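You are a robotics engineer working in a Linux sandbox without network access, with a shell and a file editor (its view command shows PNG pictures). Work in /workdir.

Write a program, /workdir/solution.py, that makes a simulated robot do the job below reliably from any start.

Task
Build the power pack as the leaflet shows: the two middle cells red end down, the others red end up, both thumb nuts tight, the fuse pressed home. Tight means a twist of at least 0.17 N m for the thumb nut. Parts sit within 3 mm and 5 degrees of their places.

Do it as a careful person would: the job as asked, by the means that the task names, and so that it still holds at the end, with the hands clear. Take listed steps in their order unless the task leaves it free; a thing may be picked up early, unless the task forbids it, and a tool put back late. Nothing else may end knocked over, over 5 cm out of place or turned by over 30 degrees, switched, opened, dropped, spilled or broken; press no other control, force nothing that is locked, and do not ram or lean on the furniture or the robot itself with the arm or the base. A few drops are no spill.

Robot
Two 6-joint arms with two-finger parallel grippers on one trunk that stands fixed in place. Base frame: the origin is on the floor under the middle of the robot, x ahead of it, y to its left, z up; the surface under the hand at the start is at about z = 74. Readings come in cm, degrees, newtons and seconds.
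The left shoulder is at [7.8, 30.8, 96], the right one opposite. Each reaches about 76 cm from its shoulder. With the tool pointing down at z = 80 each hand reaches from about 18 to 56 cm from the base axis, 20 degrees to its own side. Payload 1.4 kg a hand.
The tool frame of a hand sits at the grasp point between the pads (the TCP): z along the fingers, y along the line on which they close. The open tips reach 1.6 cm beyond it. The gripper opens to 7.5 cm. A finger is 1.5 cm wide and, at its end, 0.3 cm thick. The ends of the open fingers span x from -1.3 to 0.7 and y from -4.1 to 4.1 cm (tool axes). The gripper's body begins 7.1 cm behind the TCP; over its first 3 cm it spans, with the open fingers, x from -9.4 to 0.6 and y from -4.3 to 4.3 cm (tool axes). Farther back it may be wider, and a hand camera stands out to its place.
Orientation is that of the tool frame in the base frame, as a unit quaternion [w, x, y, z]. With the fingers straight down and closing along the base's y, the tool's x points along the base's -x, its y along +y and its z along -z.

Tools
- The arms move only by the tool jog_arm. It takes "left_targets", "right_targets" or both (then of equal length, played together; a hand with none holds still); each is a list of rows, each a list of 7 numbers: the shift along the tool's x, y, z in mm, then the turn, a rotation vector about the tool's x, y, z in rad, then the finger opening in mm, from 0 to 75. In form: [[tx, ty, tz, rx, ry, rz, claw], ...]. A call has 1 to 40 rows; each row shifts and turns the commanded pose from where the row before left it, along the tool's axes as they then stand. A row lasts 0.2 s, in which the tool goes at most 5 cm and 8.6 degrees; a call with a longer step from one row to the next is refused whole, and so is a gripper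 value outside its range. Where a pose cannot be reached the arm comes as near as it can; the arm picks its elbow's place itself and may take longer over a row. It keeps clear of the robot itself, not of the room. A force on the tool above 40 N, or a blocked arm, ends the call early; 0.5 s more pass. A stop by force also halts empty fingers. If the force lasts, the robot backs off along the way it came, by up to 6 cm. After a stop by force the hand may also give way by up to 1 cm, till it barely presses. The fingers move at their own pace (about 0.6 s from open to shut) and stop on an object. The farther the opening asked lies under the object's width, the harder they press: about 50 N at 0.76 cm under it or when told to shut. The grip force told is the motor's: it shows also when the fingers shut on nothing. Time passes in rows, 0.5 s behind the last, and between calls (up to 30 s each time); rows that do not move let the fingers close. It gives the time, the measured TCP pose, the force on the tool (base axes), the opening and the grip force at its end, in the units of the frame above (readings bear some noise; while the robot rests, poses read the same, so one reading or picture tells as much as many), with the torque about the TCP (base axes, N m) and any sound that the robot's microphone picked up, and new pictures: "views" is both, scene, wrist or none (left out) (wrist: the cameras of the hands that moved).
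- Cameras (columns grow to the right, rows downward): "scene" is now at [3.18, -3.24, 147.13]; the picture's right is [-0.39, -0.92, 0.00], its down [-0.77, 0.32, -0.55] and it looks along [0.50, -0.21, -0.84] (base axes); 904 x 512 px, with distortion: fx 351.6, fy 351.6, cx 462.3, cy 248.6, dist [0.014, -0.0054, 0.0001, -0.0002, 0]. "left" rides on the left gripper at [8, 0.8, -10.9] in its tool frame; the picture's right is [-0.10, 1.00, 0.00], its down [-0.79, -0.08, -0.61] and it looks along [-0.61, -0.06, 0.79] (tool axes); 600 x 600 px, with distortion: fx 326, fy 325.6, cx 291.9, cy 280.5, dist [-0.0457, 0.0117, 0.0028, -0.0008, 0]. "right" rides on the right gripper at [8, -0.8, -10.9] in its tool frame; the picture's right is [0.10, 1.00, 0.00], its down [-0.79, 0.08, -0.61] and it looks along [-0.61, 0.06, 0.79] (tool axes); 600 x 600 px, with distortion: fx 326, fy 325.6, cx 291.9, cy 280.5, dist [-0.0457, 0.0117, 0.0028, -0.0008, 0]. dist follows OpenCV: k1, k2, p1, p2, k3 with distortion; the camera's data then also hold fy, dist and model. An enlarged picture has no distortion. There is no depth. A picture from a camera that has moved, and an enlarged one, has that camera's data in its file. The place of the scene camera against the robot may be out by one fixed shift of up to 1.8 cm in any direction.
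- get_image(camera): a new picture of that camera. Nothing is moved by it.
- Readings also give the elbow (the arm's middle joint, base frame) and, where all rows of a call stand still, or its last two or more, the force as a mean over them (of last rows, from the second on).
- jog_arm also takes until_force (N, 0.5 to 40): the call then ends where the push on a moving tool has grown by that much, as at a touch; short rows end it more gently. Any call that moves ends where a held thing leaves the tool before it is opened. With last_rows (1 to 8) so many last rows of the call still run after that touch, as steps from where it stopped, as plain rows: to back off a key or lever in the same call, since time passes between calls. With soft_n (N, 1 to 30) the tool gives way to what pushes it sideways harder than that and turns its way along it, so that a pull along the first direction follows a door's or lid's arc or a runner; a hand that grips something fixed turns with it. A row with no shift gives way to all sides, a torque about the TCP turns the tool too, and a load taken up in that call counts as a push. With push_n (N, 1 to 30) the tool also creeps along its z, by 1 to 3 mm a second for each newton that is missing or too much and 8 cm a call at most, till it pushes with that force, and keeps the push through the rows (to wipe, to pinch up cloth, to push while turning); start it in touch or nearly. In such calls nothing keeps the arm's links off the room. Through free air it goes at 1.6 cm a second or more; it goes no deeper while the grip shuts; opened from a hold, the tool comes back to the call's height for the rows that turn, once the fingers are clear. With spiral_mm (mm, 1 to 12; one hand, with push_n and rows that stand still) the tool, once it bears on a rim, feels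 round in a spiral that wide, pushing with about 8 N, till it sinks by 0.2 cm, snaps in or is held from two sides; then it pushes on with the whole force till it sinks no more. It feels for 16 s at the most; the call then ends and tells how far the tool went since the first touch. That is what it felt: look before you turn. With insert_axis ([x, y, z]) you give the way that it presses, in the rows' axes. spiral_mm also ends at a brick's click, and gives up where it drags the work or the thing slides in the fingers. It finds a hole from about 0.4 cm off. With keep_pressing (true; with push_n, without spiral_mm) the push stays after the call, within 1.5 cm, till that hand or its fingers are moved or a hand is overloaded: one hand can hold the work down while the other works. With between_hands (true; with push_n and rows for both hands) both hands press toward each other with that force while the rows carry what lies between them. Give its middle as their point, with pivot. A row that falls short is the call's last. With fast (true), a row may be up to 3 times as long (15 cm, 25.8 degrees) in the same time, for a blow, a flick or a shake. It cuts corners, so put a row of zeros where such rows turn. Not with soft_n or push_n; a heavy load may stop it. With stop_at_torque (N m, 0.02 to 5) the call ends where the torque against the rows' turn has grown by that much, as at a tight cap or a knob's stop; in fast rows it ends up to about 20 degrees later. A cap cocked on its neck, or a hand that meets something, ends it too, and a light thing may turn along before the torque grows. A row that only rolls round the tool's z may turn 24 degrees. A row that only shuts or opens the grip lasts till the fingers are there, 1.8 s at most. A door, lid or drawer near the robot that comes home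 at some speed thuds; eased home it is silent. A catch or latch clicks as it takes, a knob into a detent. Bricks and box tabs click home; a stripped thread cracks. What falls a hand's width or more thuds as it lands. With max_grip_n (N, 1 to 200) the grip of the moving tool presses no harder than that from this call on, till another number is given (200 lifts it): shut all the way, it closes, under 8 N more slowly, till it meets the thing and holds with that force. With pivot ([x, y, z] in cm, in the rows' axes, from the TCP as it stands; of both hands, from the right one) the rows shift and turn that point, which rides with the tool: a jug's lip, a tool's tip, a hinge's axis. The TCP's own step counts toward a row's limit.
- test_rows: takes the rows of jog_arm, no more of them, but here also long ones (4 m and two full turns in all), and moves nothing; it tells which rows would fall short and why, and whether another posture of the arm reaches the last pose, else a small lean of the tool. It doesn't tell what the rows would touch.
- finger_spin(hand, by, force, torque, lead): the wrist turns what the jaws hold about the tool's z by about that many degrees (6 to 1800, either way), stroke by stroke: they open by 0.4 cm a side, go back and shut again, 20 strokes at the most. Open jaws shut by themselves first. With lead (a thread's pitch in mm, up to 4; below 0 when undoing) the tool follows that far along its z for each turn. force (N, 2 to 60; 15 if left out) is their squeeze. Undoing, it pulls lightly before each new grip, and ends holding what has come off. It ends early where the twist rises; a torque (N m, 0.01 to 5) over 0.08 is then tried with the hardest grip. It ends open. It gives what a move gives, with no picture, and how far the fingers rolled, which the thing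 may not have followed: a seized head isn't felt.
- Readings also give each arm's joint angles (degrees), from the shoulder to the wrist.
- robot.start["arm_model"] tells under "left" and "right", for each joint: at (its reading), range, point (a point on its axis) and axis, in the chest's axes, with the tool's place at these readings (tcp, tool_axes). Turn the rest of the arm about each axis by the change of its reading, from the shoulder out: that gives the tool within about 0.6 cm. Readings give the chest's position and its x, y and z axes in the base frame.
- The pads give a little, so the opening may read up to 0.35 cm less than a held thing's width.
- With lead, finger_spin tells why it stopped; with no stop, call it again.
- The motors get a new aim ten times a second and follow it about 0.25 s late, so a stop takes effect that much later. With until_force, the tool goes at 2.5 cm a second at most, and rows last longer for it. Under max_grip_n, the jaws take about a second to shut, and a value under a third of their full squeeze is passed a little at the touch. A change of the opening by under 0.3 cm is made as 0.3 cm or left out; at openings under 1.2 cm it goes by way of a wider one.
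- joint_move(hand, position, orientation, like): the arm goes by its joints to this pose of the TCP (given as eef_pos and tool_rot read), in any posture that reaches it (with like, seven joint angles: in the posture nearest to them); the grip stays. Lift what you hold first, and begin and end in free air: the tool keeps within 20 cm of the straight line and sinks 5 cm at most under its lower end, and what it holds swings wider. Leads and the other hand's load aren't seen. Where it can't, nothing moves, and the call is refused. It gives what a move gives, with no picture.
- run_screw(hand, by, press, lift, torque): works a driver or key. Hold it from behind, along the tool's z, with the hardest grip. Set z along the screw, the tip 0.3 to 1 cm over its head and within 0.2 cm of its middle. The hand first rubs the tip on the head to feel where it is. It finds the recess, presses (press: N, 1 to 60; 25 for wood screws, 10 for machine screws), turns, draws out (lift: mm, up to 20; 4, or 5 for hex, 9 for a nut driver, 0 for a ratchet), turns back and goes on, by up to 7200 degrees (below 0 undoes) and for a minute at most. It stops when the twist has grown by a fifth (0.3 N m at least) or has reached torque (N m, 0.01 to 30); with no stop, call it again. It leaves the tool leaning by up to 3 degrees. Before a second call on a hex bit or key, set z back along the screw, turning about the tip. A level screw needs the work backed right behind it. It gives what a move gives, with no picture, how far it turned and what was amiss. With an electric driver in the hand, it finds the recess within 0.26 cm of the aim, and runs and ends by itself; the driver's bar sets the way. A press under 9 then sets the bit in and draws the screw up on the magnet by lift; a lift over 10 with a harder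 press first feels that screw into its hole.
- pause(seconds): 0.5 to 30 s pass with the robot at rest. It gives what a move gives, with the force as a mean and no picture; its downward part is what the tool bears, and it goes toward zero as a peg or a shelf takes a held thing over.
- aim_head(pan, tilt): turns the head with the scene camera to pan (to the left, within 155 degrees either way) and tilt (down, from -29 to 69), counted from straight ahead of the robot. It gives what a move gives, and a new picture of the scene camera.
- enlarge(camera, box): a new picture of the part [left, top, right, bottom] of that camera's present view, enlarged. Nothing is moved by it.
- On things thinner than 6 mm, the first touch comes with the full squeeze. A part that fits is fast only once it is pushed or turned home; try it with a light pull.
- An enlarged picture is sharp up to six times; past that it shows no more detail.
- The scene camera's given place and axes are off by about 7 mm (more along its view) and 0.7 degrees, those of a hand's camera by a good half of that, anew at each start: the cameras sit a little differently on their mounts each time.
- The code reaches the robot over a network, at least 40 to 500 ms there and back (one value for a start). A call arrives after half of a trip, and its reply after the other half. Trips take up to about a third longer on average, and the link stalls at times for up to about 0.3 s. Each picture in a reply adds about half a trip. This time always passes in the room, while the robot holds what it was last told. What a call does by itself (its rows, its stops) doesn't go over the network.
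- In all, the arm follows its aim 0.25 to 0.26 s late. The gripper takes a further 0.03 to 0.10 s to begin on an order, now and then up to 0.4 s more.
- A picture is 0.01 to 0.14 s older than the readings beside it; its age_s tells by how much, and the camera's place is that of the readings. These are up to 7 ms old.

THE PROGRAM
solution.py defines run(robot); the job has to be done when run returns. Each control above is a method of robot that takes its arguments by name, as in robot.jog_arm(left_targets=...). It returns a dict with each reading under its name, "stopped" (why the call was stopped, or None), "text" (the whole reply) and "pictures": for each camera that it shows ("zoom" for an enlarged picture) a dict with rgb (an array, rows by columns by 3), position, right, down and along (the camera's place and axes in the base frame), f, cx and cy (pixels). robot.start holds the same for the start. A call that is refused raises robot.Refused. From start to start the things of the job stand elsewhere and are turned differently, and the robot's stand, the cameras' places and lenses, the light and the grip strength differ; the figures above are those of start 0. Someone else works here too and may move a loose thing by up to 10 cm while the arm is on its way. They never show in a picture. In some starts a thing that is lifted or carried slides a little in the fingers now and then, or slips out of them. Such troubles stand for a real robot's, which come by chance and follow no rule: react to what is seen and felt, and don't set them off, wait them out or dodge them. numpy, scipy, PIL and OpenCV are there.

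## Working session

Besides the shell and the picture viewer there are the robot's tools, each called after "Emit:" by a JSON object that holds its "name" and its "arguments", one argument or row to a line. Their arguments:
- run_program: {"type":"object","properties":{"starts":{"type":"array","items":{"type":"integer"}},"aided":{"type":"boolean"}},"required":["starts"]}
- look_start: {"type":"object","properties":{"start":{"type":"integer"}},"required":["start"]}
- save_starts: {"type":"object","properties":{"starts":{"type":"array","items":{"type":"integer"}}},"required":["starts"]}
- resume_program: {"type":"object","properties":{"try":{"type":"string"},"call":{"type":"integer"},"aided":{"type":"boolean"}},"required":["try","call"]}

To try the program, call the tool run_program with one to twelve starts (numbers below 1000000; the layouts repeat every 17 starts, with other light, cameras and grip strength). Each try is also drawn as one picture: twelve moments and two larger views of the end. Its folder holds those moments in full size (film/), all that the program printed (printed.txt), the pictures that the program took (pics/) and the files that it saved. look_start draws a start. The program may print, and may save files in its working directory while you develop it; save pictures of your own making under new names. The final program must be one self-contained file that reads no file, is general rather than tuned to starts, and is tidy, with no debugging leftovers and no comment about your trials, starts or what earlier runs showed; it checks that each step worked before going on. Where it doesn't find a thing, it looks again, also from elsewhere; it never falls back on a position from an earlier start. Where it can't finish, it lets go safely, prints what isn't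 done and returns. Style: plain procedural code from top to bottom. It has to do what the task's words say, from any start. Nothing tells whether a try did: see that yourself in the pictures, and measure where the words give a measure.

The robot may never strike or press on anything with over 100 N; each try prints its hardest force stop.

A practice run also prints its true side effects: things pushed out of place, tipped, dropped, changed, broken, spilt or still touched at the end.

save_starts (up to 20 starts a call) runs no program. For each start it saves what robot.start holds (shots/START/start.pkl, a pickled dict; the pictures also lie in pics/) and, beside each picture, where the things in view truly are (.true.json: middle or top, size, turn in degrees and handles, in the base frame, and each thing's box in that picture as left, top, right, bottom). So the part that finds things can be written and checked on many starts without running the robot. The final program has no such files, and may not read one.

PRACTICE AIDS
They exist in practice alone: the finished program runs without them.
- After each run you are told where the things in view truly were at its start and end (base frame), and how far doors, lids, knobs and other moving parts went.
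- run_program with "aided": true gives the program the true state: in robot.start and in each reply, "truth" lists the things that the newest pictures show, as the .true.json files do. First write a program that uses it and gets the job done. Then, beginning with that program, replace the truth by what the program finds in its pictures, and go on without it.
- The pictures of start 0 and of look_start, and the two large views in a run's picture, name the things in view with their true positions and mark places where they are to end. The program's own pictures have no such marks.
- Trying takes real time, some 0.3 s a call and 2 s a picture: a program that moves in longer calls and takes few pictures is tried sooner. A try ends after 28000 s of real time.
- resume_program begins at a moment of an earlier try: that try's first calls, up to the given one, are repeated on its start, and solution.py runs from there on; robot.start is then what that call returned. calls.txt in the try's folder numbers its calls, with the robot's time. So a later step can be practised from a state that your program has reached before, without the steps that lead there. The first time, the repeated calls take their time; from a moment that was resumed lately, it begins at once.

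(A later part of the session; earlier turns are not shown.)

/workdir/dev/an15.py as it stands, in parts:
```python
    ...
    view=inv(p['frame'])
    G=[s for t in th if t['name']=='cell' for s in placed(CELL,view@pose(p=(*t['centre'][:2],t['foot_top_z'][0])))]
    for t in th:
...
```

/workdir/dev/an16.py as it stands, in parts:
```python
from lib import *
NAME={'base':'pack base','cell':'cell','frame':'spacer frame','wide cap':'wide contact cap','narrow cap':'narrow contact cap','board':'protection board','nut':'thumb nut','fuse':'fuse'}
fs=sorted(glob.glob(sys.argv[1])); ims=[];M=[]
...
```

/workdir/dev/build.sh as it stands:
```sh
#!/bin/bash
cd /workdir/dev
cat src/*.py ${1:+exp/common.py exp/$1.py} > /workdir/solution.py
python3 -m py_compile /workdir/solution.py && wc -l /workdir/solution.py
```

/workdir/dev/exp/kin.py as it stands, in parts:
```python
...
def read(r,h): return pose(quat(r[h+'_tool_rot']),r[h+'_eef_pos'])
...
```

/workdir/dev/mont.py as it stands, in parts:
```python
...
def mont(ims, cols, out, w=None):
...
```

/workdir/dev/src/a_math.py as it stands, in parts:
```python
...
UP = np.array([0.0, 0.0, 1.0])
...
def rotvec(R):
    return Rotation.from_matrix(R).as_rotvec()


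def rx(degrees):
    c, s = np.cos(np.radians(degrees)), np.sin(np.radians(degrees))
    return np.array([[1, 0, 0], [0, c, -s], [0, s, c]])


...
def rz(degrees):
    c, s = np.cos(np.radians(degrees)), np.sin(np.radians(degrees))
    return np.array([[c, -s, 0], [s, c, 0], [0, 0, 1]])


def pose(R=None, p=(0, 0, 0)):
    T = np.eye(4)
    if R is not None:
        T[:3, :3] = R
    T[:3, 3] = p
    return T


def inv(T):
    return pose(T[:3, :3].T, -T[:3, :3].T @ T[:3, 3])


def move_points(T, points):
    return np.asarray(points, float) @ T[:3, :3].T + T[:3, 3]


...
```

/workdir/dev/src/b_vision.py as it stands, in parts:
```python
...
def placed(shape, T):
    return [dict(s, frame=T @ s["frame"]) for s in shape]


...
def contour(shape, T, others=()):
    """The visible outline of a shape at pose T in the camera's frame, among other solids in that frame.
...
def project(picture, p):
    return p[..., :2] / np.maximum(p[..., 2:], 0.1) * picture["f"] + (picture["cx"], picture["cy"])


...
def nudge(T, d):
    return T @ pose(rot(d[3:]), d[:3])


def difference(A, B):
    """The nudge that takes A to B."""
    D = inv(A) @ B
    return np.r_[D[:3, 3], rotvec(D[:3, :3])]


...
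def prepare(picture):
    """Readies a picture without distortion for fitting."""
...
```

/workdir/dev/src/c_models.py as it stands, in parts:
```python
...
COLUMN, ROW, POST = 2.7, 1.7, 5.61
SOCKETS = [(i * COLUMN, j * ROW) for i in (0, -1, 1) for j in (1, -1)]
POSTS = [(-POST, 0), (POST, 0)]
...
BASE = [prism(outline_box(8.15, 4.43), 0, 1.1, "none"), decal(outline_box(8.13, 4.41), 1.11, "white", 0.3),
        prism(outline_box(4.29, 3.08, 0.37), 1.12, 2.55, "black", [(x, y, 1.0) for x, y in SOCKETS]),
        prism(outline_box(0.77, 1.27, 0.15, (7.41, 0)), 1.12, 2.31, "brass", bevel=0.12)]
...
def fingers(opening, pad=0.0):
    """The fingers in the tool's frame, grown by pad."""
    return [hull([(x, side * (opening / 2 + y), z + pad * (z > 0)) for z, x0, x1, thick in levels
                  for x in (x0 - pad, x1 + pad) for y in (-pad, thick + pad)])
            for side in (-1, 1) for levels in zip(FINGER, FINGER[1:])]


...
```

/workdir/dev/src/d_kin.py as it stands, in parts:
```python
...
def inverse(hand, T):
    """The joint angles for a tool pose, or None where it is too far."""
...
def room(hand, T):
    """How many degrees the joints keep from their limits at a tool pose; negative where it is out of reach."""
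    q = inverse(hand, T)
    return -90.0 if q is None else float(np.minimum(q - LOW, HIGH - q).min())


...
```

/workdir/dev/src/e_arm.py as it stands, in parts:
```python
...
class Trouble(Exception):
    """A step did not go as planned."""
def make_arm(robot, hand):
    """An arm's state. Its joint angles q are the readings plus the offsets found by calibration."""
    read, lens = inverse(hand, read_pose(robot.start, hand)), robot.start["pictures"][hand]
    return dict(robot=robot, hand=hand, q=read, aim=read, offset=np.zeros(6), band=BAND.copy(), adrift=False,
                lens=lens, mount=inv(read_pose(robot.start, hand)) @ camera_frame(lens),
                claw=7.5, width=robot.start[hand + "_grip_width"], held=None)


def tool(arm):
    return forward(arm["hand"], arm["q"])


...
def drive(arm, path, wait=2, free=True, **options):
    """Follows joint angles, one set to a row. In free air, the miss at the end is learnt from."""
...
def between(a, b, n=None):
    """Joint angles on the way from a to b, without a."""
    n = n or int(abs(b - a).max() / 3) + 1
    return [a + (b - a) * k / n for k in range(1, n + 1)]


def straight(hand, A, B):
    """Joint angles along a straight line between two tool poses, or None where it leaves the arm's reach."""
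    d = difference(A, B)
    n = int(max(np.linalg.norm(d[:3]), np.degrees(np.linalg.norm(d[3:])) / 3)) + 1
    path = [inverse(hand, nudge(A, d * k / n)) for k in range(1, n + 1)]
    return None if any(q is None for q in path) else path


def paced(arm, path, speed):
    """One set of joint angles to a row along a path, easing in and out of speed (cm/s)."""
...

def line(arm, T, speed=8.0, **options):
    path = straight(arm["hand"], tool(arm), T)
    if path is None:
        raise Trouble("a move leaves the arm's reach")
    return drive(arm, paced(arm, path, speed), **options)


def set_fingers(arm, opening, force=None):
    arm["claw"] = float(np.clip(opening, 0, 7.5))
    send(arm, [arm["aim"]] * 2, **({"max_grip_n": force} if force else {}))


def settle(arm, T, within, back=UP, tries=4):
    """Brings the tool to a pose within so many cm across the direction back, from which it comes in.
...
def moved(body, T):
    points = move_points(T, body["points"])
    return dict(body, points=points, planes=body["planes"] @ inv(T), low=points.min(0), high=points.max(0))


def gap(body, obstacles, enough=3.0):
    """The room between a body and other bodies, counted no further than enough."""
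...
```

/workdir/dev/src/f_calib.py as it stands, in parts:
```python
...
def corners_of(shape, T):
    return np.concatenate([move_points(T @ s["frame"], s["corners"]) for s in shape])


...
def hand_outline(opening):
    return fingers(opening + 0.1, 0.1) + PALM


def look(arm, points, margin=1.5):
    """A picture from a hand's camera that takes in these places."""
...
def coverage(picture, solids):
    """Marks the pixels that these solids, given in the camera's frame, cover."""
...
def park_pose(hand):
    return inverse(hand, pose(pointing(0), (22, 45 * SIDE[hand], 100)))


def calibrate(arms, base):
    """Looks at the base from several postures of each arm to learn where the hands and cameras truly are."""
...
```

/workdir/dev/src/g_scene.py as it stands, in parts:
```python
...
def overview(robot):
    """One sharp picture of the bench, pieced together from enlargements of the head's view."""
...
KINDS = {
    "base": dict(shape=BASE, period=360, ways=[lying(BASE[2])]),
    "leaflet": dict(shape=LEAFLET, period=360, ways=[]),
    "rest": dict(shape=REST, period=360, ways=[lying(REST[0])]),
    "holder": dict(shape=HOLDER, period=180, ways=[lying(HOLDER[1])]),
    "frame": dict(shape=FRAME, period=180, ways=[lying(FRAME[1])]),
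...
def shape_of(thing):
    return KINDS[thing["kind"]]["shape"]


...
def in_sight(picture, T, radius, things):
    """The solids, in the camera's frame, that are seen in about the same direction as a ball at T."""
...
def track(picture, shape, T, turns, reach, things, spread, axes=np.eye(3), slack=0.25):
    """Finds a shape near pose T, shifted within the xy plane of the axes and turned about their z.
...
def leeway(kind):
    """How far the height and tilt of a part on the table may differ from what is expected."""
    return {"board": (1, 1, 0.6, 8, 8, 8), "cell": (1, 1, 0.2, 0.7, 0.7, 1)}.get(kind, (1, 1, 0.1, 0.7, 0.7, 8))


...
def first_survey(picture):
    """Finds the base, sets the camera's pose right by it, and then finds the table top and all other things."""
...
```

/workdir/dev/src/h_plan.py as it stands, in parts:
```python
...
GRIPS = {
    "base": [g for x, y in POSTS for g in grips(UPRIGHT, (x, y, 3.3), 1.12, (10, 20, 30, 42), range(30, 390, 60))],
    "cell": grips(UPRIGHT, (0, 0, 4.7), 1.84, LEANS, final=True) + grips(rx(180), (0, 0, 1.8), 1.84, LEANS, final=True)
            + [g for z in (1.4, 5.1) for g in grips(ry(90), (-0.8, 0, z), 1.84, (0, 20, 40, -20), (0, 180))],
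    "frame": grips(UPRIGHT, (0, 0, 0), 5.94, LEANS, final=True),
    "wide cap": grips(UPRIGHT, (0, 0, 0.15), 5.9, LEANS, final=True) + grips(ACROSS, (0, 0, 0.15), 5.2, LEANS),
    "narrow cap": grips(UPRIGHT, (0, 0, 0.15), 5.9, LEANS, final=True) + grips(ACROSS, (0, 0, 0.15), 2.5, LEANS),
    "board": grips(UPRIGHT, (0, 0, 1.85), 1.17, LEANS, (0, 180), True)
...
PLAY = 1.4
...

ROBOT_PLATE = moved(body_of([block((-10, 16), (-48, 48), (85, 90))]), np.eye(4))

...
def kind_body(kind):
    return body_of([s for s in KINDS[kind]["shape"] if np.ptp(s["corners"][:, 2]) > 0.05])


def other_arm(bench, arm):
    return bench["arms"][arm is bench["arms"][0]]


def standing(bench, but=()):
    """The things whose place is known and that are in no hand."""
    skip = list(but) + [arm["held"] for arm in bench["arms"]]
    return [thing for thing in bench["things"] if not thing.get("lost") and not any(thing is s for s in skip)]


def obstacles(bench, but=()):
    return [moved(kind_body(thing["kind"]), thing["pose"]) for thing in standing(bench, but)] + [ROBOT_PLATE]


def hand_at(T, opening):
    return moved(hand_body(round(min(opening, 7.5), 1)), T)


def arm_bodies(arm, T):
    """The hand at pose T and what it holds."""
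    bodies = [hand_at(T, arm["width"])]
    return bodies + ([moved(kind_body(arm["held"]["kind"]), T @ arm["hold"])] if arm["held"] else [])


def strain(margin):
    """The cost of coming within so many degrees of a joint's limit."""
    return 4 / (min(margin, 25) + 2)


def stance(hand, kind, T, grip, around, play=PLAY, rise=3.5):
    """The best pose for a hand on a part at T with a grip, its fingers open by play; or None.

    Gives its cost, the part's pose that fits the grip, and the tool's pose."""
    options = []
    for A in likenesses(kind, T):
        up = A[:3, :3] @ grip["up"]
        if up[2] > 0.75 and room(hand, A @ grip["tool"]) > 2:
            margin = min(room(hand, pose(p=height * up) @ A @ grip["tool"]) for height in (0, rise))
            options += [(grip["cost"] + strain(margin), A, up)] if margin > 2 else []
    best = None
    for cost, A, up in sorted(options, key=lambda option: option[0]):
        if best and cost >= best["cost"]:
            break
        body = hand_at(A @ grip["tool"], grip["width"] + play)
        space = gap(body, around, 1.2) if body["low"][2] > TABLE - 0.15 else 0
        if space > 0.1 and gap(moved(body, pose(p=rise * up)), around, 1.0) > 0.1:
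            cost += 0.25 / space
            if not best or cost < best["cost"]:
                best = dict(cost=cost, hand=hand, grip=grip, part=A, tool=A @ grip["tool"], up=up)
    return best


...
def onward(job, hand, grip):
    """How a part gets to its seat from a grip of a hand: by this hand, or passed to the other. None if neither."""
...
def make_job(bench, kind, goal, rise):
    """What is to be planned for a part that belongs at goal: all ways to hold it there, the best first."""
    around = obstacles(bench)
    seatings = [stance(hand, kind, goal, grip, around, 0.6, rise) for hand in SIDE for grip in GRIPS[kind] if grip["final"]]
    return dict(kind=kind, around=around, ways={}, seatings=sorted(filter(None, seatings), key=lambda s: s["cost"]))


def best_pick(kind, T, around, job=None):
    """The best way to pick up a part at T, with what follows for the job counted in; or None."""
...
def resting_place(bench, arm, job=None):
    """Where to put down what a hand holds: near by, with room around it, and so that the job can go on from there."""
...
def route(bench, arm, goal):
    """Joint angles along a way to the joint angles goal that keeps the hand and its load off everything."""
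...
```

View /workdir/dev/a.png

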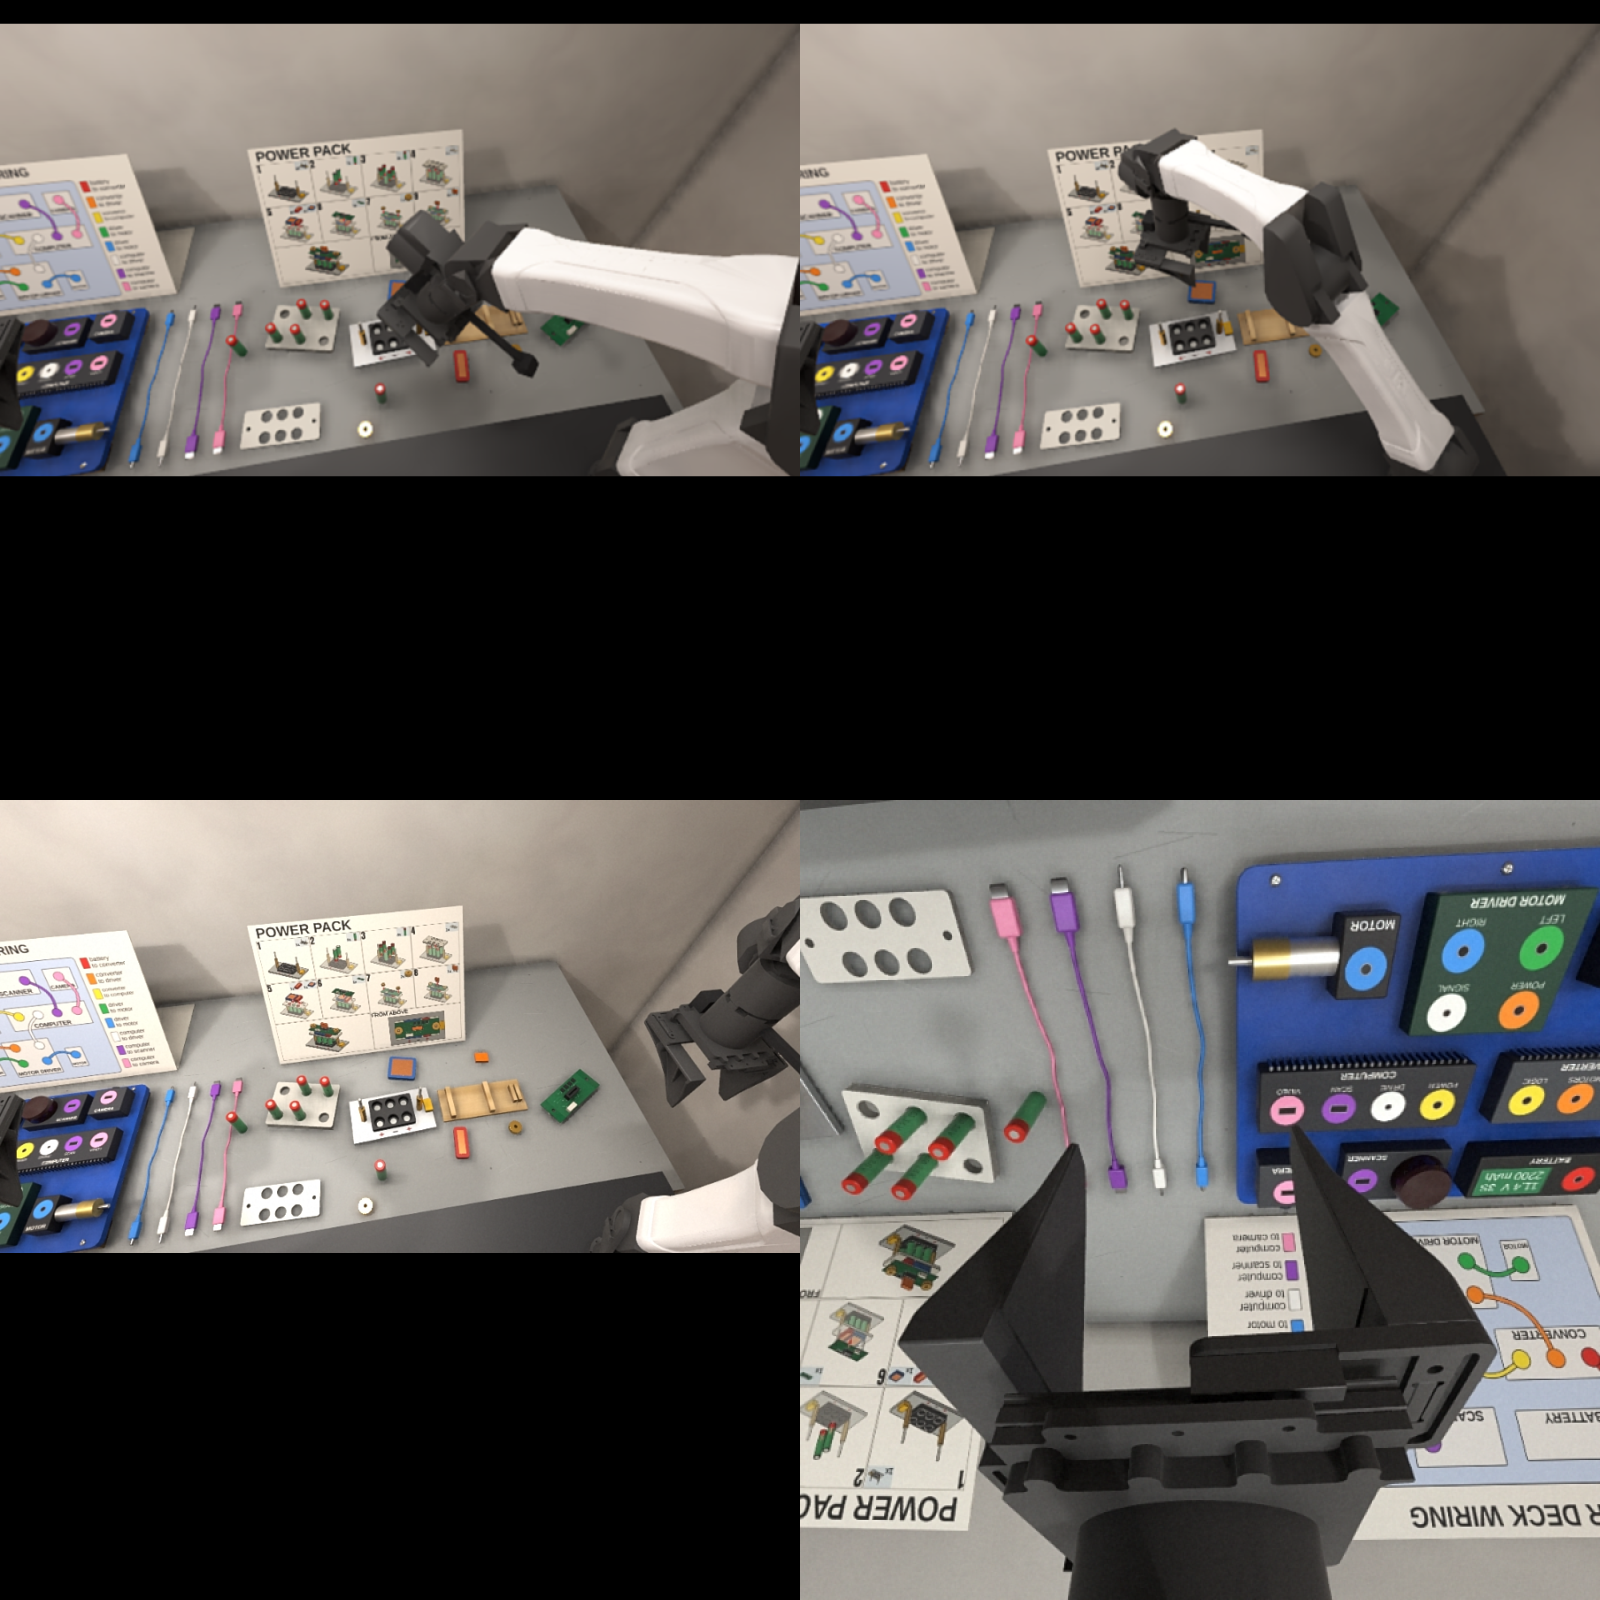

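```bash
cd /workdir/dev; sed -i 's/block((-10, 16), (-48, 48), (85, 90))/block((-10, 15.5), (-48, 48), (85, 89.5))/' src/h_plan.py
sed -i 's/bodies = \[hand_at(T, arm\["width"\])\]/bodies = [hand_at(T, max(arm["width"], arm["claw"]))]/' src/h_plan.py
cat > src/i_hand.py <<'E'


# ----------------------------------------------------------------------------- moving about

def move(arm, path, speed, **options):
    stopped = drive(arm, paced(arm, path, speed), **options)
    if stopped:
        raise Trouble("the %s hand was stopped: %s" % (arm["hand"], stopped))


def glide(arm, T, speed=8.0, **options):
    """Moves the tool along a straight line."""
    path = straight(arm["hand"], tool(arm), T)
    if path is None:
        raise Trouble("a move leaves the %s arm's reach" % arm["hand"])
    move(arm, path, speed, **options)


def park(bench, arm):
    if abs(arm["q"] - park_pose(arm["hand"])).max() > 4:
        move(arm, route(bench, arm, park_pose(arm["hand"])), 24)


def travel(bench, arm, T, alone=True):
    """Takes a hand to a pose through free air, by itself unless the other hand is to stay."""
    if room(arm["hand"], T) < -1:
        raise Trouble("a place is out of the %s arm's reach" % arm["hand"])
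    if alone:
        park(bench, other_arm(bench, arm))
    move(arm, route(bench, arm, inverse(arm["hand"], T)), 24)


def lifted(T, height, up=UP):
    return pose(p=height * up) @ T


# ----------------------------------------------------------------------------- close looks

def in_hands(bench):
    """The held parts, with their poses brought up to date."""
    for arm in bench["arms"]:
        if arm["held"]:
            arm["held"]["pose"] = tool(arm) @ arm["hold"]
    return [arm["held"] for arm in bench["arms"] if arm["held"]]


def company(bench, but):
    """All things with a known pose, held or not, but these."""
    return [thing for thing in standing(bench) + in_hands(bench) if not any(thing is other for other in but)]


def close_look(bench, arm, things, margin):
    """A picture of these things from a hand, in which the other hand is known to be in the way."""
    in_hands(bench)
    picture = look(arm, np.concatenate([corners_of(shape_of(thing), thing["pose"]) for thing in things]), margin)
    other = other_arm(bench, arm)
    if np.linalg.norm(tool(other)[:3, 3] - tool(arm)[:3, 3]) < 25:
        picture["own"] = picture["own"] + placed(hand_outline(round(other["width"], 1)), inv(picture["frame"]) @ tool(other))
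        picture["covered"] = coverage(picture, picture["own"])
    return picture


def locate(bench, picture, thing, reach):
    """Finds a thing on the table again, within reach of where it was. Tells whether it is there."""
    kind = thing["kind"]
    turns = (0, -7, 7) if KINDS[kind]["period"] or thing["pose"][2, 2] ** 2 < 0.5 else (0,)
    T, score = track(picture, shape_of(thing), thing["pose"], turns, reach, company(bench, [thing]),
                     np.maximum(leeway(kind), (1, 1, 0.3, 1.2, 1.2, 1)), slack=0.2)
    if score > 0.55:
        thing["pose"] = T
    return score > 0.55


def see_hold(bench, arm, picture):
    """Measures how a part lies between the fingers."""
    part, hand = arm["held"], tool(arm)
    shape, T, rest = shape_of(part), hand @ arm["hold"], company(bench, [part])
    found, score = fit(picture, shape, T, hand, (0.2, 0.15, 0.2, 1, 2.5, 1), in_sight(picture, T, 8, rest), (0.4, 0.2))
    if score < 0.75:
        slid = track(picture, shape, T, (0, -8, 8, -16, 16), 1.5, rest, (0.5, 0.5, 0.15, 1, 1, 6),
                     hand[:3, :3] @ rx(90), 0.15)
        if slid[1] > score + 0.08:
            found, score = slid
    if score < 0.4:
        raise Trouble("the %s is not seen between the fingers" % part["kind"])
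    arm["hold"] = inv(hand) @ found


def mounted(bench):
    """The parts that sit on the base."""
    return [thing for thing in bench["things"] if "seat" in thing]


def set_base(bench, T):
    bench["base"]["pose"] = T
    for thing in mounted(bench):
        thing["pose"] = T @ thing["seat"]


def see_pack(bench, picture, reach=0.0):
    """Measures the pose of the base with all that sits on it: afresh within reach, or else with care from the last."""
    T, rest = bench["base"]["pose"], company(bench, [bench["base"]] + mounted(bench))
    shape = BASE + [s for thing in mounted(bench) for s in placed(shape_of(thing), thing["seat"])]
    found, score = fit(picture, shape, T, T @ pose(p=5 * UP), (0.2, 0.2, 0.15, 0.5, 0.5, 0.8) if not reach
                       else (0.6, 0.6, 0.4, 1.5, 1.5, 3), in_sight(picture, T, 11, rest), (max(reach / 4, 0.3), 0.2))
    if score < 0.7 and reach:
        found, score = max((found, score), track(picture, shape, T, (0, -6, 6), reach, rest, (1, 1, 0.4, 1.5, 1.5, 5)),
                           key=lambda f: f[1])
    if score < 0.5 and reach:
        raise Trouble("the base is not where it was")
    if score >= 0.5:
        set_base(bench, found)


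# ----------------------------------------------------------------------------- picking up and putting down

def grasp(arm, part, grip, T, up, rise):
    """Comes onto a part along up, to tool pose T, and shuts the fingers on it."""
    for height in (rise, 2.0, 2.0):
        above = lifted(T, height, up)
        if np.linalg.norm(np.cross(tool(arm)[:3, 3] - above[:3, 3], up)) > 0.25 or height < rise:
            glide(arm, above)
        glide(arm, T, 6, free=False)
        miss = difference(tool(arm), T)
        if (abs(miss[:3]) < (0.25, 0.35, 0.25)).all():
            break
    if abs(miss[:3]).max() > 0.5:
        raise Trouble("the fingers do not get round the %s" % part["kind"])
    set_fingers(arm, 0)
    if not -0.45 < arm["width"] - grip["width"] < 0.25:
        set_fingers(arm, grip["width"] + PLAY)
        glide(arm, lifted(tool(arm), rise, up))
        raise Trouble("the fingers did not shut on the %s" % part["kind"])
    offset = difference(tool(arm), T) * (1, 0, 1, 0, 1, 0)
    arm.update(held=part, grip=grip, hold=nudge(np.eye(4), offset) @ inv(grip["tool"]))


def release(arm, up, rise, play=PLAY):
    """Opens the fingers and draws them off along up."""
    arm["held"] = None
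    set_fingers(arm, arm["grip"]["width"] + play)
    glide(arm, lifted(tool(arm), rise, up), 7)


def pick_up(bench, part, plan):
    """Picks up a part from the table as planned, after a close look at it and at what is next to it."""
    arm, grip, kind = bench["arms"][plan["hand"] == "left"], plan["grip"], part["kind"]
    arm["claw"] = min(grip["width"] + PLAY, 7.5)
    travel(bench, arm, lifted(plan["tool"], 3.5, plan["up"]))
    near = [thing for thing in standing(bench, [part, bench["base"]] + mounted(bench)) if thing["kind"] != "leaflet"
            and gap(hand_at(plan["tool"], arm["claw"]), [moved(kind_body(thing["kind"]), thing["pose"])]) < 1.5]
    picture = close_look(bench, arm, [part], 3.5)
    if not locate(bench, picture, part, 2.0):
        part["lost"] = True
        raise Trouble("the %s is not where it was" % kind)
    for thing in near:
        locate(bench, picture, thing, 1.2)
    fresh = stance(arm["hand"], kind, part["pose"], grip, obstacles(bench, [part]), near=plan["tool"])
    if not fresh:
        raise Trouble("there is no room for the fingers round the %s" % kind)
    grasp(arm, part, grip, fresh["tool"], fresh["up"], 3.5)
    glide(arm, lifted(tool(arm), 3.0), 7)
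    see_hold(bench, arm, close_look(bench, arm, [part], 1.5))
    return arm


def put_down(bench, arm, job=None):
    """Sets what a hand holds on a free spot of the table."""
    part, put = arm["held"], resting_place(bench, arm, job)
    if not put:
        raise Trouble("there is no place to put the %s down" % part["kind"])
    travel(bench, arm, lifted(put["part"], 2.0) @ inv(arm["hold"]))
    see_hold(bench, arm, close_look(bench, arm, [part], 1.5))
    glide(arm, lifted(put["part"], -0.25) @ inv(arm["hold"]), 4, free=False)
    part["pose"] = pose(put["part"][:3, :3], (tool(arm) @ arm["hold"])[:3, 3])
    release(arm, UP, 3.5)


def hand_over(bench, giver, place):
    """Passes a part to the other hand, which takes it from another side."""
    taker, part, take = other_arm(bench, giver), giver["held"], place["take"]
    travel(bench, giver, place["part"] @ inv(giver["hold"]))
    see_hold(bench, giver, close_look(bench, giver, [part], 1.5))
    taker["claw"] = take["width"] + PLAY
    T = tool(giver) @ giver["hold"] @ place["turn"]
    travel(bench, taker, T @ lifted(take["tool"], 3.5, take["up"]), alone=False)
    picture = close_look(bench, taker, [part], 2.5)
    T, score = track(picture, shape_of(part), T, (0,), 1.5, [], (0.6, 0.6, 0.5, 3, 3, 3), picture["frame"][:3, :3], 0.15)
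    if score < 0.5:
        raise Trouble("the %s hand does not see the %s that it is to take" % (taker["hand"], part["kind"]))
    grasp(taker, part, take, T @ take["tool"], T[:3, :3] @ take["up"], 3.5)
    release(giver, (tool(giver) @ giver["hold"])[:3, :3] @ giver["grip"]["up"], 4.0)
    park(bench, giver)
    see_hold(bench, taker, close_look(bench, taker, [part], 1.5))
    return taker
E
python3 - <<'E'
p='/workdir/dev/src/h_plan.py'; s=open(p).read()
s=s.replace('def stance(hand, kind, T, grip, around, play=PLAY, rise=3.5):','def stance(hand, kind, T, grip, around, play=PLAY, rise=3.5, near=None):')
s=s.replace('''            options += [(grip["cost"] + strain(margin), A, up)] if margin > 2 else []''','''            change = 0 if near is None else np.linalg.norm(difference(near, A @ grip["tool"])[3:])
            options += [(grip["cost"] + strain(margin) + change, A, up)] if margin > 2 and change < 0.7 else []''')
open(p,'w').write(s)
p='/workdir/dev/src/e_arm.py'; s=open(p).read()
a=s.index('def line(arm'); b=s.index('def set_fingers')
s=s[:a]+s[b:]
open(p,'w').write(s)
E
cat > src/j_build.py <<'E'


# ----------------------------------------------------------------------------- the leaflet's steps
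# For each part: its seat on the base, how far above that it first touches, and how high it is brought in.

def step(name, kind, at, entry, rise, R=None):
    return dict(name=name, kind=kind, seat=pose(R, at), entry=entry, rise=rise)


STEPS = [step("middle cell %d" % (k + 1), "cell", (*at, 7.7), 1.35, 7.5, rx(180)) for k, at in enumerate(SOCKETS[:2])]
STEPS += [step("outer cell %d" % (k + 1), "cell", (*at, 1.2), 1.35, 7.5) for k, at in enumerate(SOCKETS[2:])]
STEPS += [step("spacer frame", "frame", (0, 0, 6.25), 3.65, 5.2),
          step("wide cap", "wide cap", (-COLUMN / 2, 0, 7.05), 0.65, 3.8),
          step("narrow cap", "narrow cap", (COLUMN, 0, 7.05), 0.65, 3.8),
          step("board", "board", (0, 0, 7.05), 2.85, 4.4)]
STEPS += [step("thumb nut %d" % (k + 1), "nut", (*at, 8.65), 1.25, 3.5) for k, at in enumerate(POSTS)]
STEPS += [step("fuse", "fuse", (0, 0, 8.73), 1.19, 3.5)]


def loose(bench, kind):
    return [thing for thing in standing(bench) if thing["kind"] == kind and "seat" not in thing]


def fetch(bench, step):
    """Gets a part for a step into a grip from which it can be seated. Gives the arm and its seating."""
    kind = step["kind"]
    job = make_job(bench, kind, bench["base"]["pose"] @ step["seat"], step["rise"])
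    if not job["seatings"]:
        raise Trouble("no hand can reach the place of the %s" % step["name"])
    arm = next((arm for arm in bench["arms"] if arm["held"]), None)
    for _ in range(8):
        way = arm and onward(job, arm["hand"], arm["grip"])
        if way and "meeting" in way:
            arm = hand_over(bench, arm, way["meeting"])
        elif way:
            return arm, way
        elif arm:
            arm = put_down(bench, arm, job)
        else:
            picks = [(best_pick(kind, part["pose"], obstacles(bench, [part]), job), part) for part in loose(bench, kind)]
            picks = [(plan, part) for plan, part in picks if plan]
            if not picks:
                raise Trouble("no %s can be picked up" % kind)
            plan, part = min(picks, key=lambda pick: pick[0]["total"])
            arm = pick_up(bench, part, plan)
    raise Trouble("the %s does not get into a grip that fits its place" % kind)


def open_bench(robot):
    """Parks the arms, finds all things and calibrates the arms."""
    arms = [make_arm(robot, hand) for hand in ("right", "left")]
    for arm in arms:
        move(arm, between(arm["q"], park_pose(arm["hand"])), 20)
    things, table, bare = first_survey(prepare(overview(robot)))
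    base, _ = calibrate(arms, things[0]["pose"])
    shift = base @ inv(things[0]["pose"])
    for thing in things:
        thing["pose"] = shift @ thing["pose"]
    return dict(robot=robot, arms=arms, things=things, base=things[0], table=table, bare=bare, reserved=0 * bare)
E
cat > exp/common.py <<'E'

import pickle,time,os,sys,base64,zlib
np.set_printoptions(precision=2,suppress=True,linewidth=200)
NAME={'base':'pack base','cell':'cell','frame':'spacer frame','wide cap':'wide contact cap','narrow cap':'narrow contact cap','board':'protection board','nut':'thumb nut','fuse':'fuse'}
DBG=dict(t=0,n=0,calls=0,truth=None,pics=[],shots=True)
LOG=open('log.txt','w')
def log(*a): print('[%d|%.0f]'%(DBG['calls'],DBG['t']),*a,file=LOG,flush=True)
def say(*a): log(*a); print('[%.0f]'%DBG['t'],*a)
class Spy:
    def __init__(s,r): s.r=r; s.start=r.start; s.Refused=r.Refused
    def __getattr__(s,k):
        f=getattr(s.r,k)
        def g(**kw):
            out=f(**kw); DBG['calls']+=1; DBG['t']=out.get('time_s',DBG['t']); DBG['last']=out
            if out.get('truth'): DBG['truth']=out['truth']
            if out.get('stopped'): log('STOP',k,out['stopped'])
            if k in('finger_spin',) or kw.get('spiral_mm'): log('TEXT',out['text'][:900].replace('\n',' | '))
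            for key in out:
                if 'sound' in key or 'heard' in key: log('SOUND',out[key])
            return out
        return g
def truth(name,t=None):
    t=t or DBG['truth'] or []; t=t['things'] if isinstance(t,dict) else t
    return [x for x in t if x['name']==name]
def tpose(t): return pose(rz(t['yaw']),(*t['centre'][:2],t['foot_top_z'][0]))
def dd(A,B):
    d=difference(A,B); return np.r_[d[:3],np.degrees(d[3:])].round(2)
def shot(pic,items,label):
    if not DBG['shots']: return
    im=(255*(np.clip(pic['image'],0,255)/255)**.8).astype(np.uint8)[...,::-1].copy(); view=inv(pic['frame'])
    for k,(shape,T,others) in enumerate(items):
        p,o,c,b=contour(shape,view@T,others)
        for u in project(pic,move_points(view@T,p)):
            if abs(u).max()<5000: cv2.circle(im,(int(u[0]*16),int(u[1]*16)),14,[(255,0,255),(0,255,255),(255,255,0)][k%3],-1,cv2.LINE_AA,4)
    cv2.putText(im,'%d %s'%(DBG['calls'],label),(5,22),0,.7,(0,255,255),2)
    DBG['n']+=1; cv2.imwrite('d%03d_%d.jpg'%(DBG['n'],DBG['calls']),im,[1,85])
_fit=fit; _track=track
def fit(picture,shape,T,about,spread,others,reaches=(.6,.25)):
    out=_fit(picture,shape,T,about,spread,others,reaches); DBG['fits']=DBG.get('fits',[])[-20:]+[(out[1],out[0],shape,others)]; return out
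def traced(name):
    f=globals()[name]
    def g(*a,**k):
        log('>',name,*[x.get('hand') or x.get('name') or x.get('kind') for x in a if isinstance(x,dict) and 'things' not in x and 'image' not in x])
        return f(*a,**k)
    globals()[name]=g
for _n in ('pick_up','put_down','hand_over'): traced(_n)
def best_fit(T):
    c=[f for f in DBG['fits'] if np.allclose(f[1],T,atol=1e-6)]
    return c[-1] if c else max(DBG['fits'],key=lambda f:f[0])
_see_hold=see_hold
def see_hold(bench,arm,picture):
    DBG['fits']=[]; h=arm['hold']
    try: _see_hold(bench,arm,picture)
    finally:
        s,T,shape,others=best_fit(tool(arm)@arm['hold'])
        log('  hold',arm['held']['kind'],'score',[round(f[0],2) for f in DBG['fits']],'change',dd(np.eye(4),arm['hold']@inv(h)),'vs grip',dd(np.eye(4),arm['hold']@arm['grip']['tool']),'w',arm['width'])
        picture['items']=[(shape,T,others)]
        if picture['f']>650 or s<.6: shot(picture,picture['items'],'hold %.2f'%s)
_see_pack=see_pack
def see_pack(bench,picture,reach=0.0):
    DBG['fits']=[]; B=bench['base']['pose']
    try: _see_pack(bench,picture,reach)
    finally:
        s,T,shape,others=best_fit(bench['base']['pose'])
        log('  pack score',[round(f[0],2) for f in DBG['fits']],'change',dd(B@pose(p=5*UP),bench['base']['pose']@pose(p=5*UP)))
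        shot(picture,picture.get('items',[])+[(shape,T,others)],'pack %.2f'%s)
_locate=locate
def locate(bench,picture,thing,reach):
    DBG['fits']=[]; A=thing['pose']; ok=_locate(bench,picture,thing,reach)
    if DBG['fits']:
        s,T,shape,others=best_fit(thing['pose'])
        log('  locate',thing['kind'],ok,[round(f[0],2) for f in DBG['fits']],'moved',thing['pose'][:3,3]-A[:3,3],'turn',dd(A,thing['pose'])[3:],'at',thing['pose'][:3,3])
        if reach>1.5: shot(picture,[(shape,T,others)],'locate %.2f'%s)
    return ok
_grasp=grasp
def grasp(arm,part,grip,T,up,rise):
    try: _grasp(arm,part,grip,T,up,rise)
    finally: log('  grasp',arm['hand'],part['kind'],'lean',grip['lean'],'miss',dd(tool(arm),T),'w',arm['width'],'q',arm['q'].round())
def save(bench,name):
    b=dict(bench,robot=None,arms=[dict(a,robot=None,reply=None,lens=dict(a['lens'],rgb=np.zeros(a['lens']['rgb'].shape[:2]+(0,)))) for a in bench['arms']])
    pickle.dump((b,DBG['calls']),open('%s.pkl'%name,'wb')); log('SAVED',name,'call',DBG['calls'])
def load(robot,path):
    b,DBG['calls']=pickle.loads(zlib.decompress(base64.b64decode(STATE))) if path is None else pickle.load(open(path,'rb'))
    b['robot']=robot
    for a in b['arms']:
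        a['robot']=robot
        if a['held']: a['grip']=GRIPS[a['held']['kind']][a['grip']['name']]
    return b
E
cat > exp/e10.py <<'E'
def seat0(bench,arm,step,seating):
    part,base=arm['held'],bench['base']
    local=inv(base['pose'])@seating['part']
    aim=lambda h: base['pose']@lifted(local,h)@inv(arm['hold'])
    def miss(): 
        P=inv(base['pose'])@tool(arm)@arm['hold']; low=min((0,6.5*(part['kind']=='cell')),key=lambda z:move_points(P,(0,0,z))[2])
        return np.r_[move_points(P,(0,0,low))-move_points(local,(0,0,low)),np.degrees(rotvec(P[:3,:3]@local[:3,:3].T))].round(2)
    def sight(reach=0):
        p=close_look(bench,arm,[part,base],.5+reach); see_hold(bench,arm,p); see_pack(bench,p,reach); log('  miss',miss())
    side=0 if step['kind'] not in('frame','board','wide cap') else 8
    T=aim(step['rise'])
    if side:
        T=max((T@pose(p=(0,s*side,0)) for s in (-1,1)),key=lambda A:room(arm['hand'],A)-.01*A[0,3])
    travel(bench,arm,T); sight(2)
    glide(arm,aim(step['rise']))
    glide(arm,aim(step['entry']+1.2)); sight()
    for k in range(3):
        ok=settle(arm,aim(step['entry']+.25),.06); log('  settled',ok,miss()); sight()
        if np.hypot(*miss()[:2])<.09: break
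    for h in (step['entry']-.7,-.25):
        glide(arm,aim(max(h,-.25)),3,free=False); log('  down',round(h,2),miss(),arm['reply'][arm['hand']+'_force'])
        if miss()[2]>h+.55: say('BLOCKED',step['name'],miss()); sight(); glide(arm,aim(step['entry']+1.2)); return False
        if h<=-.25: break
    sight(); part['seat']=local; set_base(bench,base['pose'])
    release(arm,UP,4.0,1.0)
    p=close_look(bench,arm,[base],1); s=part.pop('seat'); see_pack(bench,p,1)
    T,sc=track(p,shape_of(part),base['pose']@local,(0,),1,company(bench,[part]),(.5,.5,.4,3,3,5),slack=.15); part['seat']=s; set_base(bench,base['pose'])
    say(step['name'],'seated',round(sc,2),dd(base['pose']@local,T)); return True
def run(robot):
    robot=Spy(robot); bench=open_bench(robot); save(bench,'s0')
    for k,step in enumerate(STEPS[:10]):
        try:
            arm,way=fetch(bench,step); save(bench,'f%d'%k)
            for _ in range(3):
                if seat0(bench,arm,step,way): break
            else: return
            save(bench,'s%d'%(k+1))
        except Trouble as e:
            say('TROUBLE',e); return
E
./build.sh e10
```

```text
1655 /workdir/solution.py
```

Emit:
{"name": "run_program", "arguments": {
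  "starts": [14],
  "aided": true
}}

```text
start 14: the program ran to its end; ended at 125 s after 39 calls; force stops 0; side effects: bp cell is still touched; picture: runs/013_start14/film.png
truly, at the start (base frame, cm): pack base middle [34.4, -0.1, 78.9], turned -90.0 degrees; cell middle [47.2, 15.1, 77.2], turned -154.0 degrees; cell middle [43.3, 15.0, 77.2], turned -141.0 degrees; cell middle [46.4, 4.1, 77.2], turned 58.0 degrees; cell middle [34.7, 21.7, 77.6], turned -90.0 degrees; cell middle [34.7, 17.1, 77.6], turned -90.0 degrees; cell middle [34.7, 12.5, 77.6], turned -90.0 degrees; spacer frame middle [22.6, 15.0, 74.4], turned -74.0 degrees; wide contact cap middle [37.4, -33.6, 74.6], turned 98.0 degrees; narrow contact cap middle [45.1, -4.2, 74.6], turned -157.0 degrees; protection board middle [34.6, -20.3, 76.2], turned -31.0 degrees; thumb nut middle [21.2, -2.6, 74.7], turned -70.0 degrees; thumb nut middle [23.1, -7.1, 74.7], turned -83.0 degrees; fuse middle [22.2, -30.8, 74.4], turned -86.0 degrees; board rest middle [32.8, -19.5, 75.0], turned -101.0 degrees; cell holder middle [37.4, 17.1, 74.8], turned -90.0 degrees
truly, at the end (base frame, cm): pack base middle [34.4, -0.1, 78.9], turned -90.0 degrees; cell middle [47.2, 15.1, 77.2], turned -154.0 degrees; cell middle [43.3, 15.0, 77.2], turned -141.0 degrees; cell middle [46.4, 4.1, 77.2], turned 58.0 degrees; cell middle [34.7, 21.7, 77.6], turned -90.0 degrees; cell middle [34.7, 17.1, 77.6], turned -90.0 degrees; cell middle [31.5, -1.4, 92.4], turned 165.0 degrees; spacer frame middle [22.6, 15.0, 74.4], turned -74.0 degrees; wide contact cap middle [37.4, -33.6, 74.6], turned 98.0 degrees; narrow contact cap middle [45.1, -4.2, 74.6], turned -157.0 degrees;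 protection board middle [34.6, -20.3, 76.2], turned -31.0 degrees; thumb nut middle [21.2, -2.6, 74.7], turned -70.0 degrees; thumb nut middle [23.1, -7.1, 74.7], turned -83.0 degrees; fuse middle [22.2, -30.8, 74.4], turned -86.0 degrees; board rest middle [32.8, -19.5, 75.0], turned -101.0 degrees; cell holder middle [37.4, 17.1, 74.8], turned -90.0 degrees
[124] TROUBLE the right hand does not see the cell that it is to take
```

```bash
cd /workdir/dev; cat > show.py <<'E'
import sys,glob,cv2
sys.path.insert(0,'/workdir/dev')
from mont import mont
run=sorted(glob.glob('/workdir/runs/*%s*'%sys.argv[1]))[-1]
fs=[]
for a in sys.argv[2:]:
    if a.isdigit(): fs+=glob.glob(run+'/d%03d_*.jpg'%int(a))
    elif '-' in a and a.replace('-','').isdigit(): 
        x,y=map(int,a.split('-')); fs+=[f for k in range(x,y+1) for f in glob.glob(run+'/d%03d_*.jpg'%k)]
    else: fs+=sorted(glob.glob(run+'/'+a))
print([f.split('/')[-1] for f in fs])
n=len(fs); cols=1 if n==1 else 2 if n<=4 else 3 if n<=9 else 4
mont([cv2.imread(f) for f in fs],cols,'/workdir/dev/a.png',{1:800,2:560,3:430,4:350}[cols])
E
cat mont.py; cat ../runs/013_start14/log.txt; ls ../runs/013_start14 ../runs/013_start14/pics | tr '\n' ' '; python3 show.py 013 1-3 'pics/039*.png'
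```

```text
import cv2, numpy as np, sys
def mont(ims, cols, out, w=None):
    ims=[cv2.imread(i) if isinstance(i,str) else i for i in ims]
    if w: ims=[cv2.resize(i,(w,int(i.shape[0]*w/i.shape[1])),interpolation=cv2.INTER_AREA) for i in ims]
    H=max(i.shape[0] for i in ims); W=max(i.shape[1] for i in ims)
    rows=(len(ims)+cols-1)//cols
    M=np.zeros((rows*H,cols*W,3),np.uint8)
    for k,i in enumerate(ims):
        if i.ndim==2: i=cv2.cvtColor(i,cv2.COLOR_GRAY2BGR)
        M[k//cols*H:k//cols*H+i.shape[0],k%cols*W:k%cols*W+i.shape[1]]=i
    cv2.imwrite(out,M)
if __name__=='__main__':
    mont(sys.argv[4:],int(sys.argv[2]),sys.argv[1],int(sys.argv[3]) or None)
[29|92] SAVED s0 call 29
[29|92] > pick_up cell left
[31|100]   locate cell True [0.82, 0.12] moved [-0.58 -0.09  0.03] turn [-0.18  2.38 -0.03] at [35.27 11.1  74.03]
[31|100]   locate cell True [0.7] moved [-0.36 -0.03 -0.07] turn [-0.49  1.01  0.01] at [35.49 15.71 73.95]
[33|106]   grasp left cell lean -10 miss [-0.03  0.04  0.11 -0.08  0.1   0.02] w 1.69 q [-25.  42.  91.  55.   6. -38.]
[35|108]   hold cell score [0.78] change [-0.03 -0.05 -0.08 -0.69  0.7  -0.04] vs grip [-0.05 -0.05  0.03 -0.69  0.8  -0.04] w 1.69
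[35|108] > hand_over left None
[37|116]   hold cell score [0.96] change [ 0.02  0.   -0.03  0.16 -0.05  0.14] vs grip [-0.03 -0.05  0.   -0.53  0.75  0.1 ] w 1.69
[39|124] TROUBLE the right hand does not see the cell that it is to take
../runs/013_start14: calls.txt d001_31.jpg d002_35.jpg d003_37.jpg film film.png log.txt pics printed.txt s0.pkl solution.py  ../runs/013_start14/pics: 000_left.json 000_left.png 000_right.json 000_right.png 000_scene.json 000_scene.png 004_scene.json 004_scene.png 005_zoom.json 005_zoom.png 006_zoom.json 006_zoom.png 007_zoom.json 007_zoom.png 008_zoom.json 008_zoom.png 011_zoom.json 011_zoom.png 014_zoom.json 014_zoom.png 017_zoom.json 017_zoom.png 020_zoom.json 020_zoom.png 023_zoom.json 023_zoom.png 028_zoom.json 028_zoom.png 031_zoom.json 031_zoom.png 034_zoom.json 034_zoom.png 037_zoom.json 037_zoom.png 040_zoom.json 040_zoom.png 045_zoom.json 045_zoom.png 050_zoom.json 050_zoom.png 053_zoom.json 053_zoom.png 056_zoom.json 056_zoom.png ['d001_31.jpg', 'd002_35.jpg', 'd003_37.jpg']
```

View /workdir/dev/a.png

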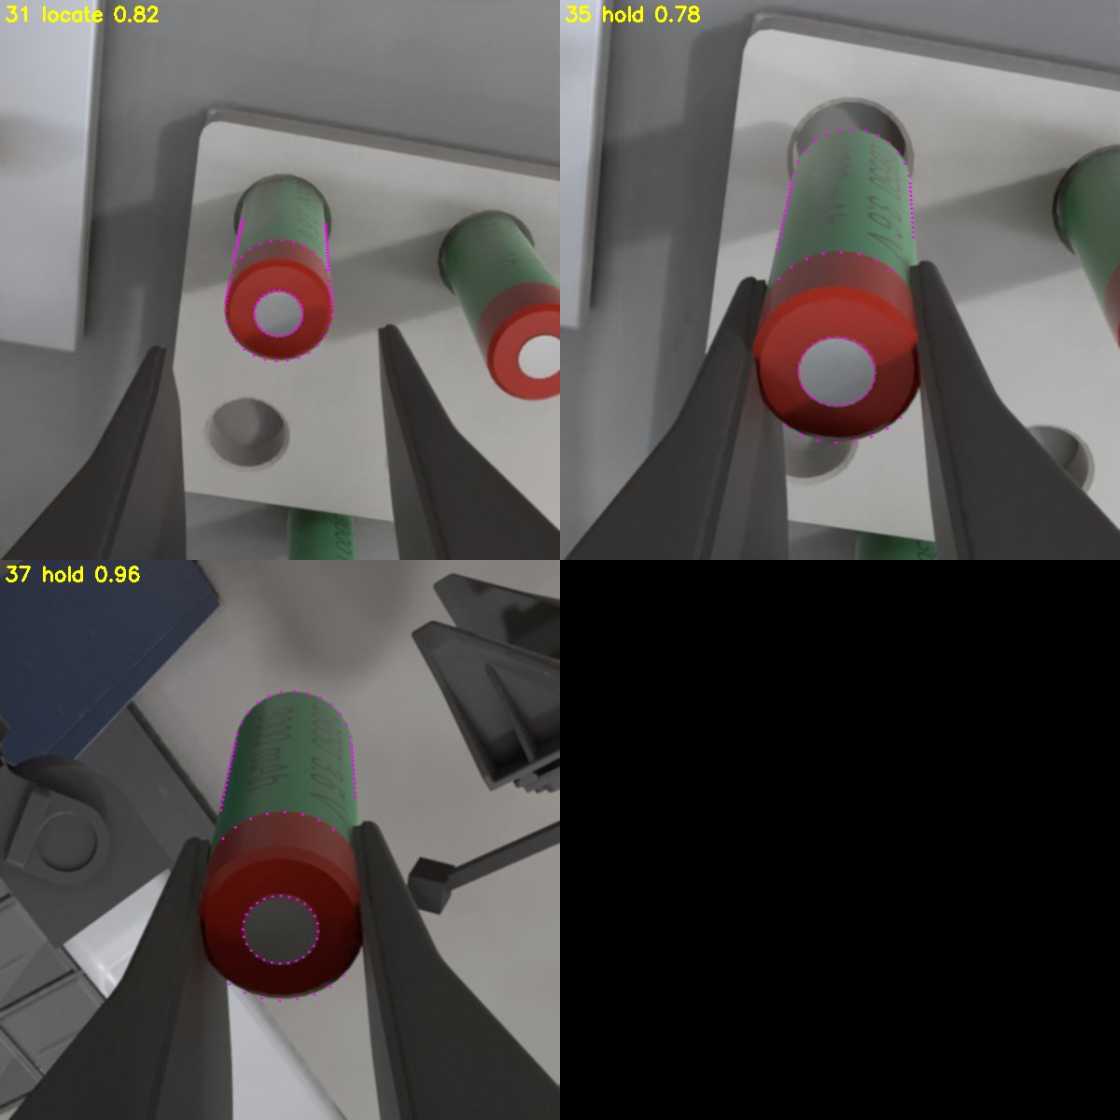

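```bash
cd /workdir/dev; cut -c1-110 ../runs/013_start14/calls.txt | tail -22; python3 show.py 013 'pics/056*.png' 'film/11*'
```

```text
18 56.4 s jog_arm
19 61.7 s jog_arm
20 62.2 s enlarge
21 68.2 s jog_arm
22 68.7 s enlarge
23 73.5 s jog_arm
24 74.1 s enlarge
25 79.4 s jog_arm
26 80.0 s enlarge
27 85.2 s jog_arm
28 85.7 s enlarge
29 91.8 s jog_arm
30 100.5 s jog_arm
31 101.0 s enlarge
32 104.2 s jog_arm
33 105.8 s jog_arm
34 108.4 s jog_arm
35 108.8 s enlarge
36 116.5 s jog_arm
37 117.0 s enlarge
38 123.7 s jog_arm
39 124.2 s enlarge
['056_zoom.png', '11_125s.png']
```

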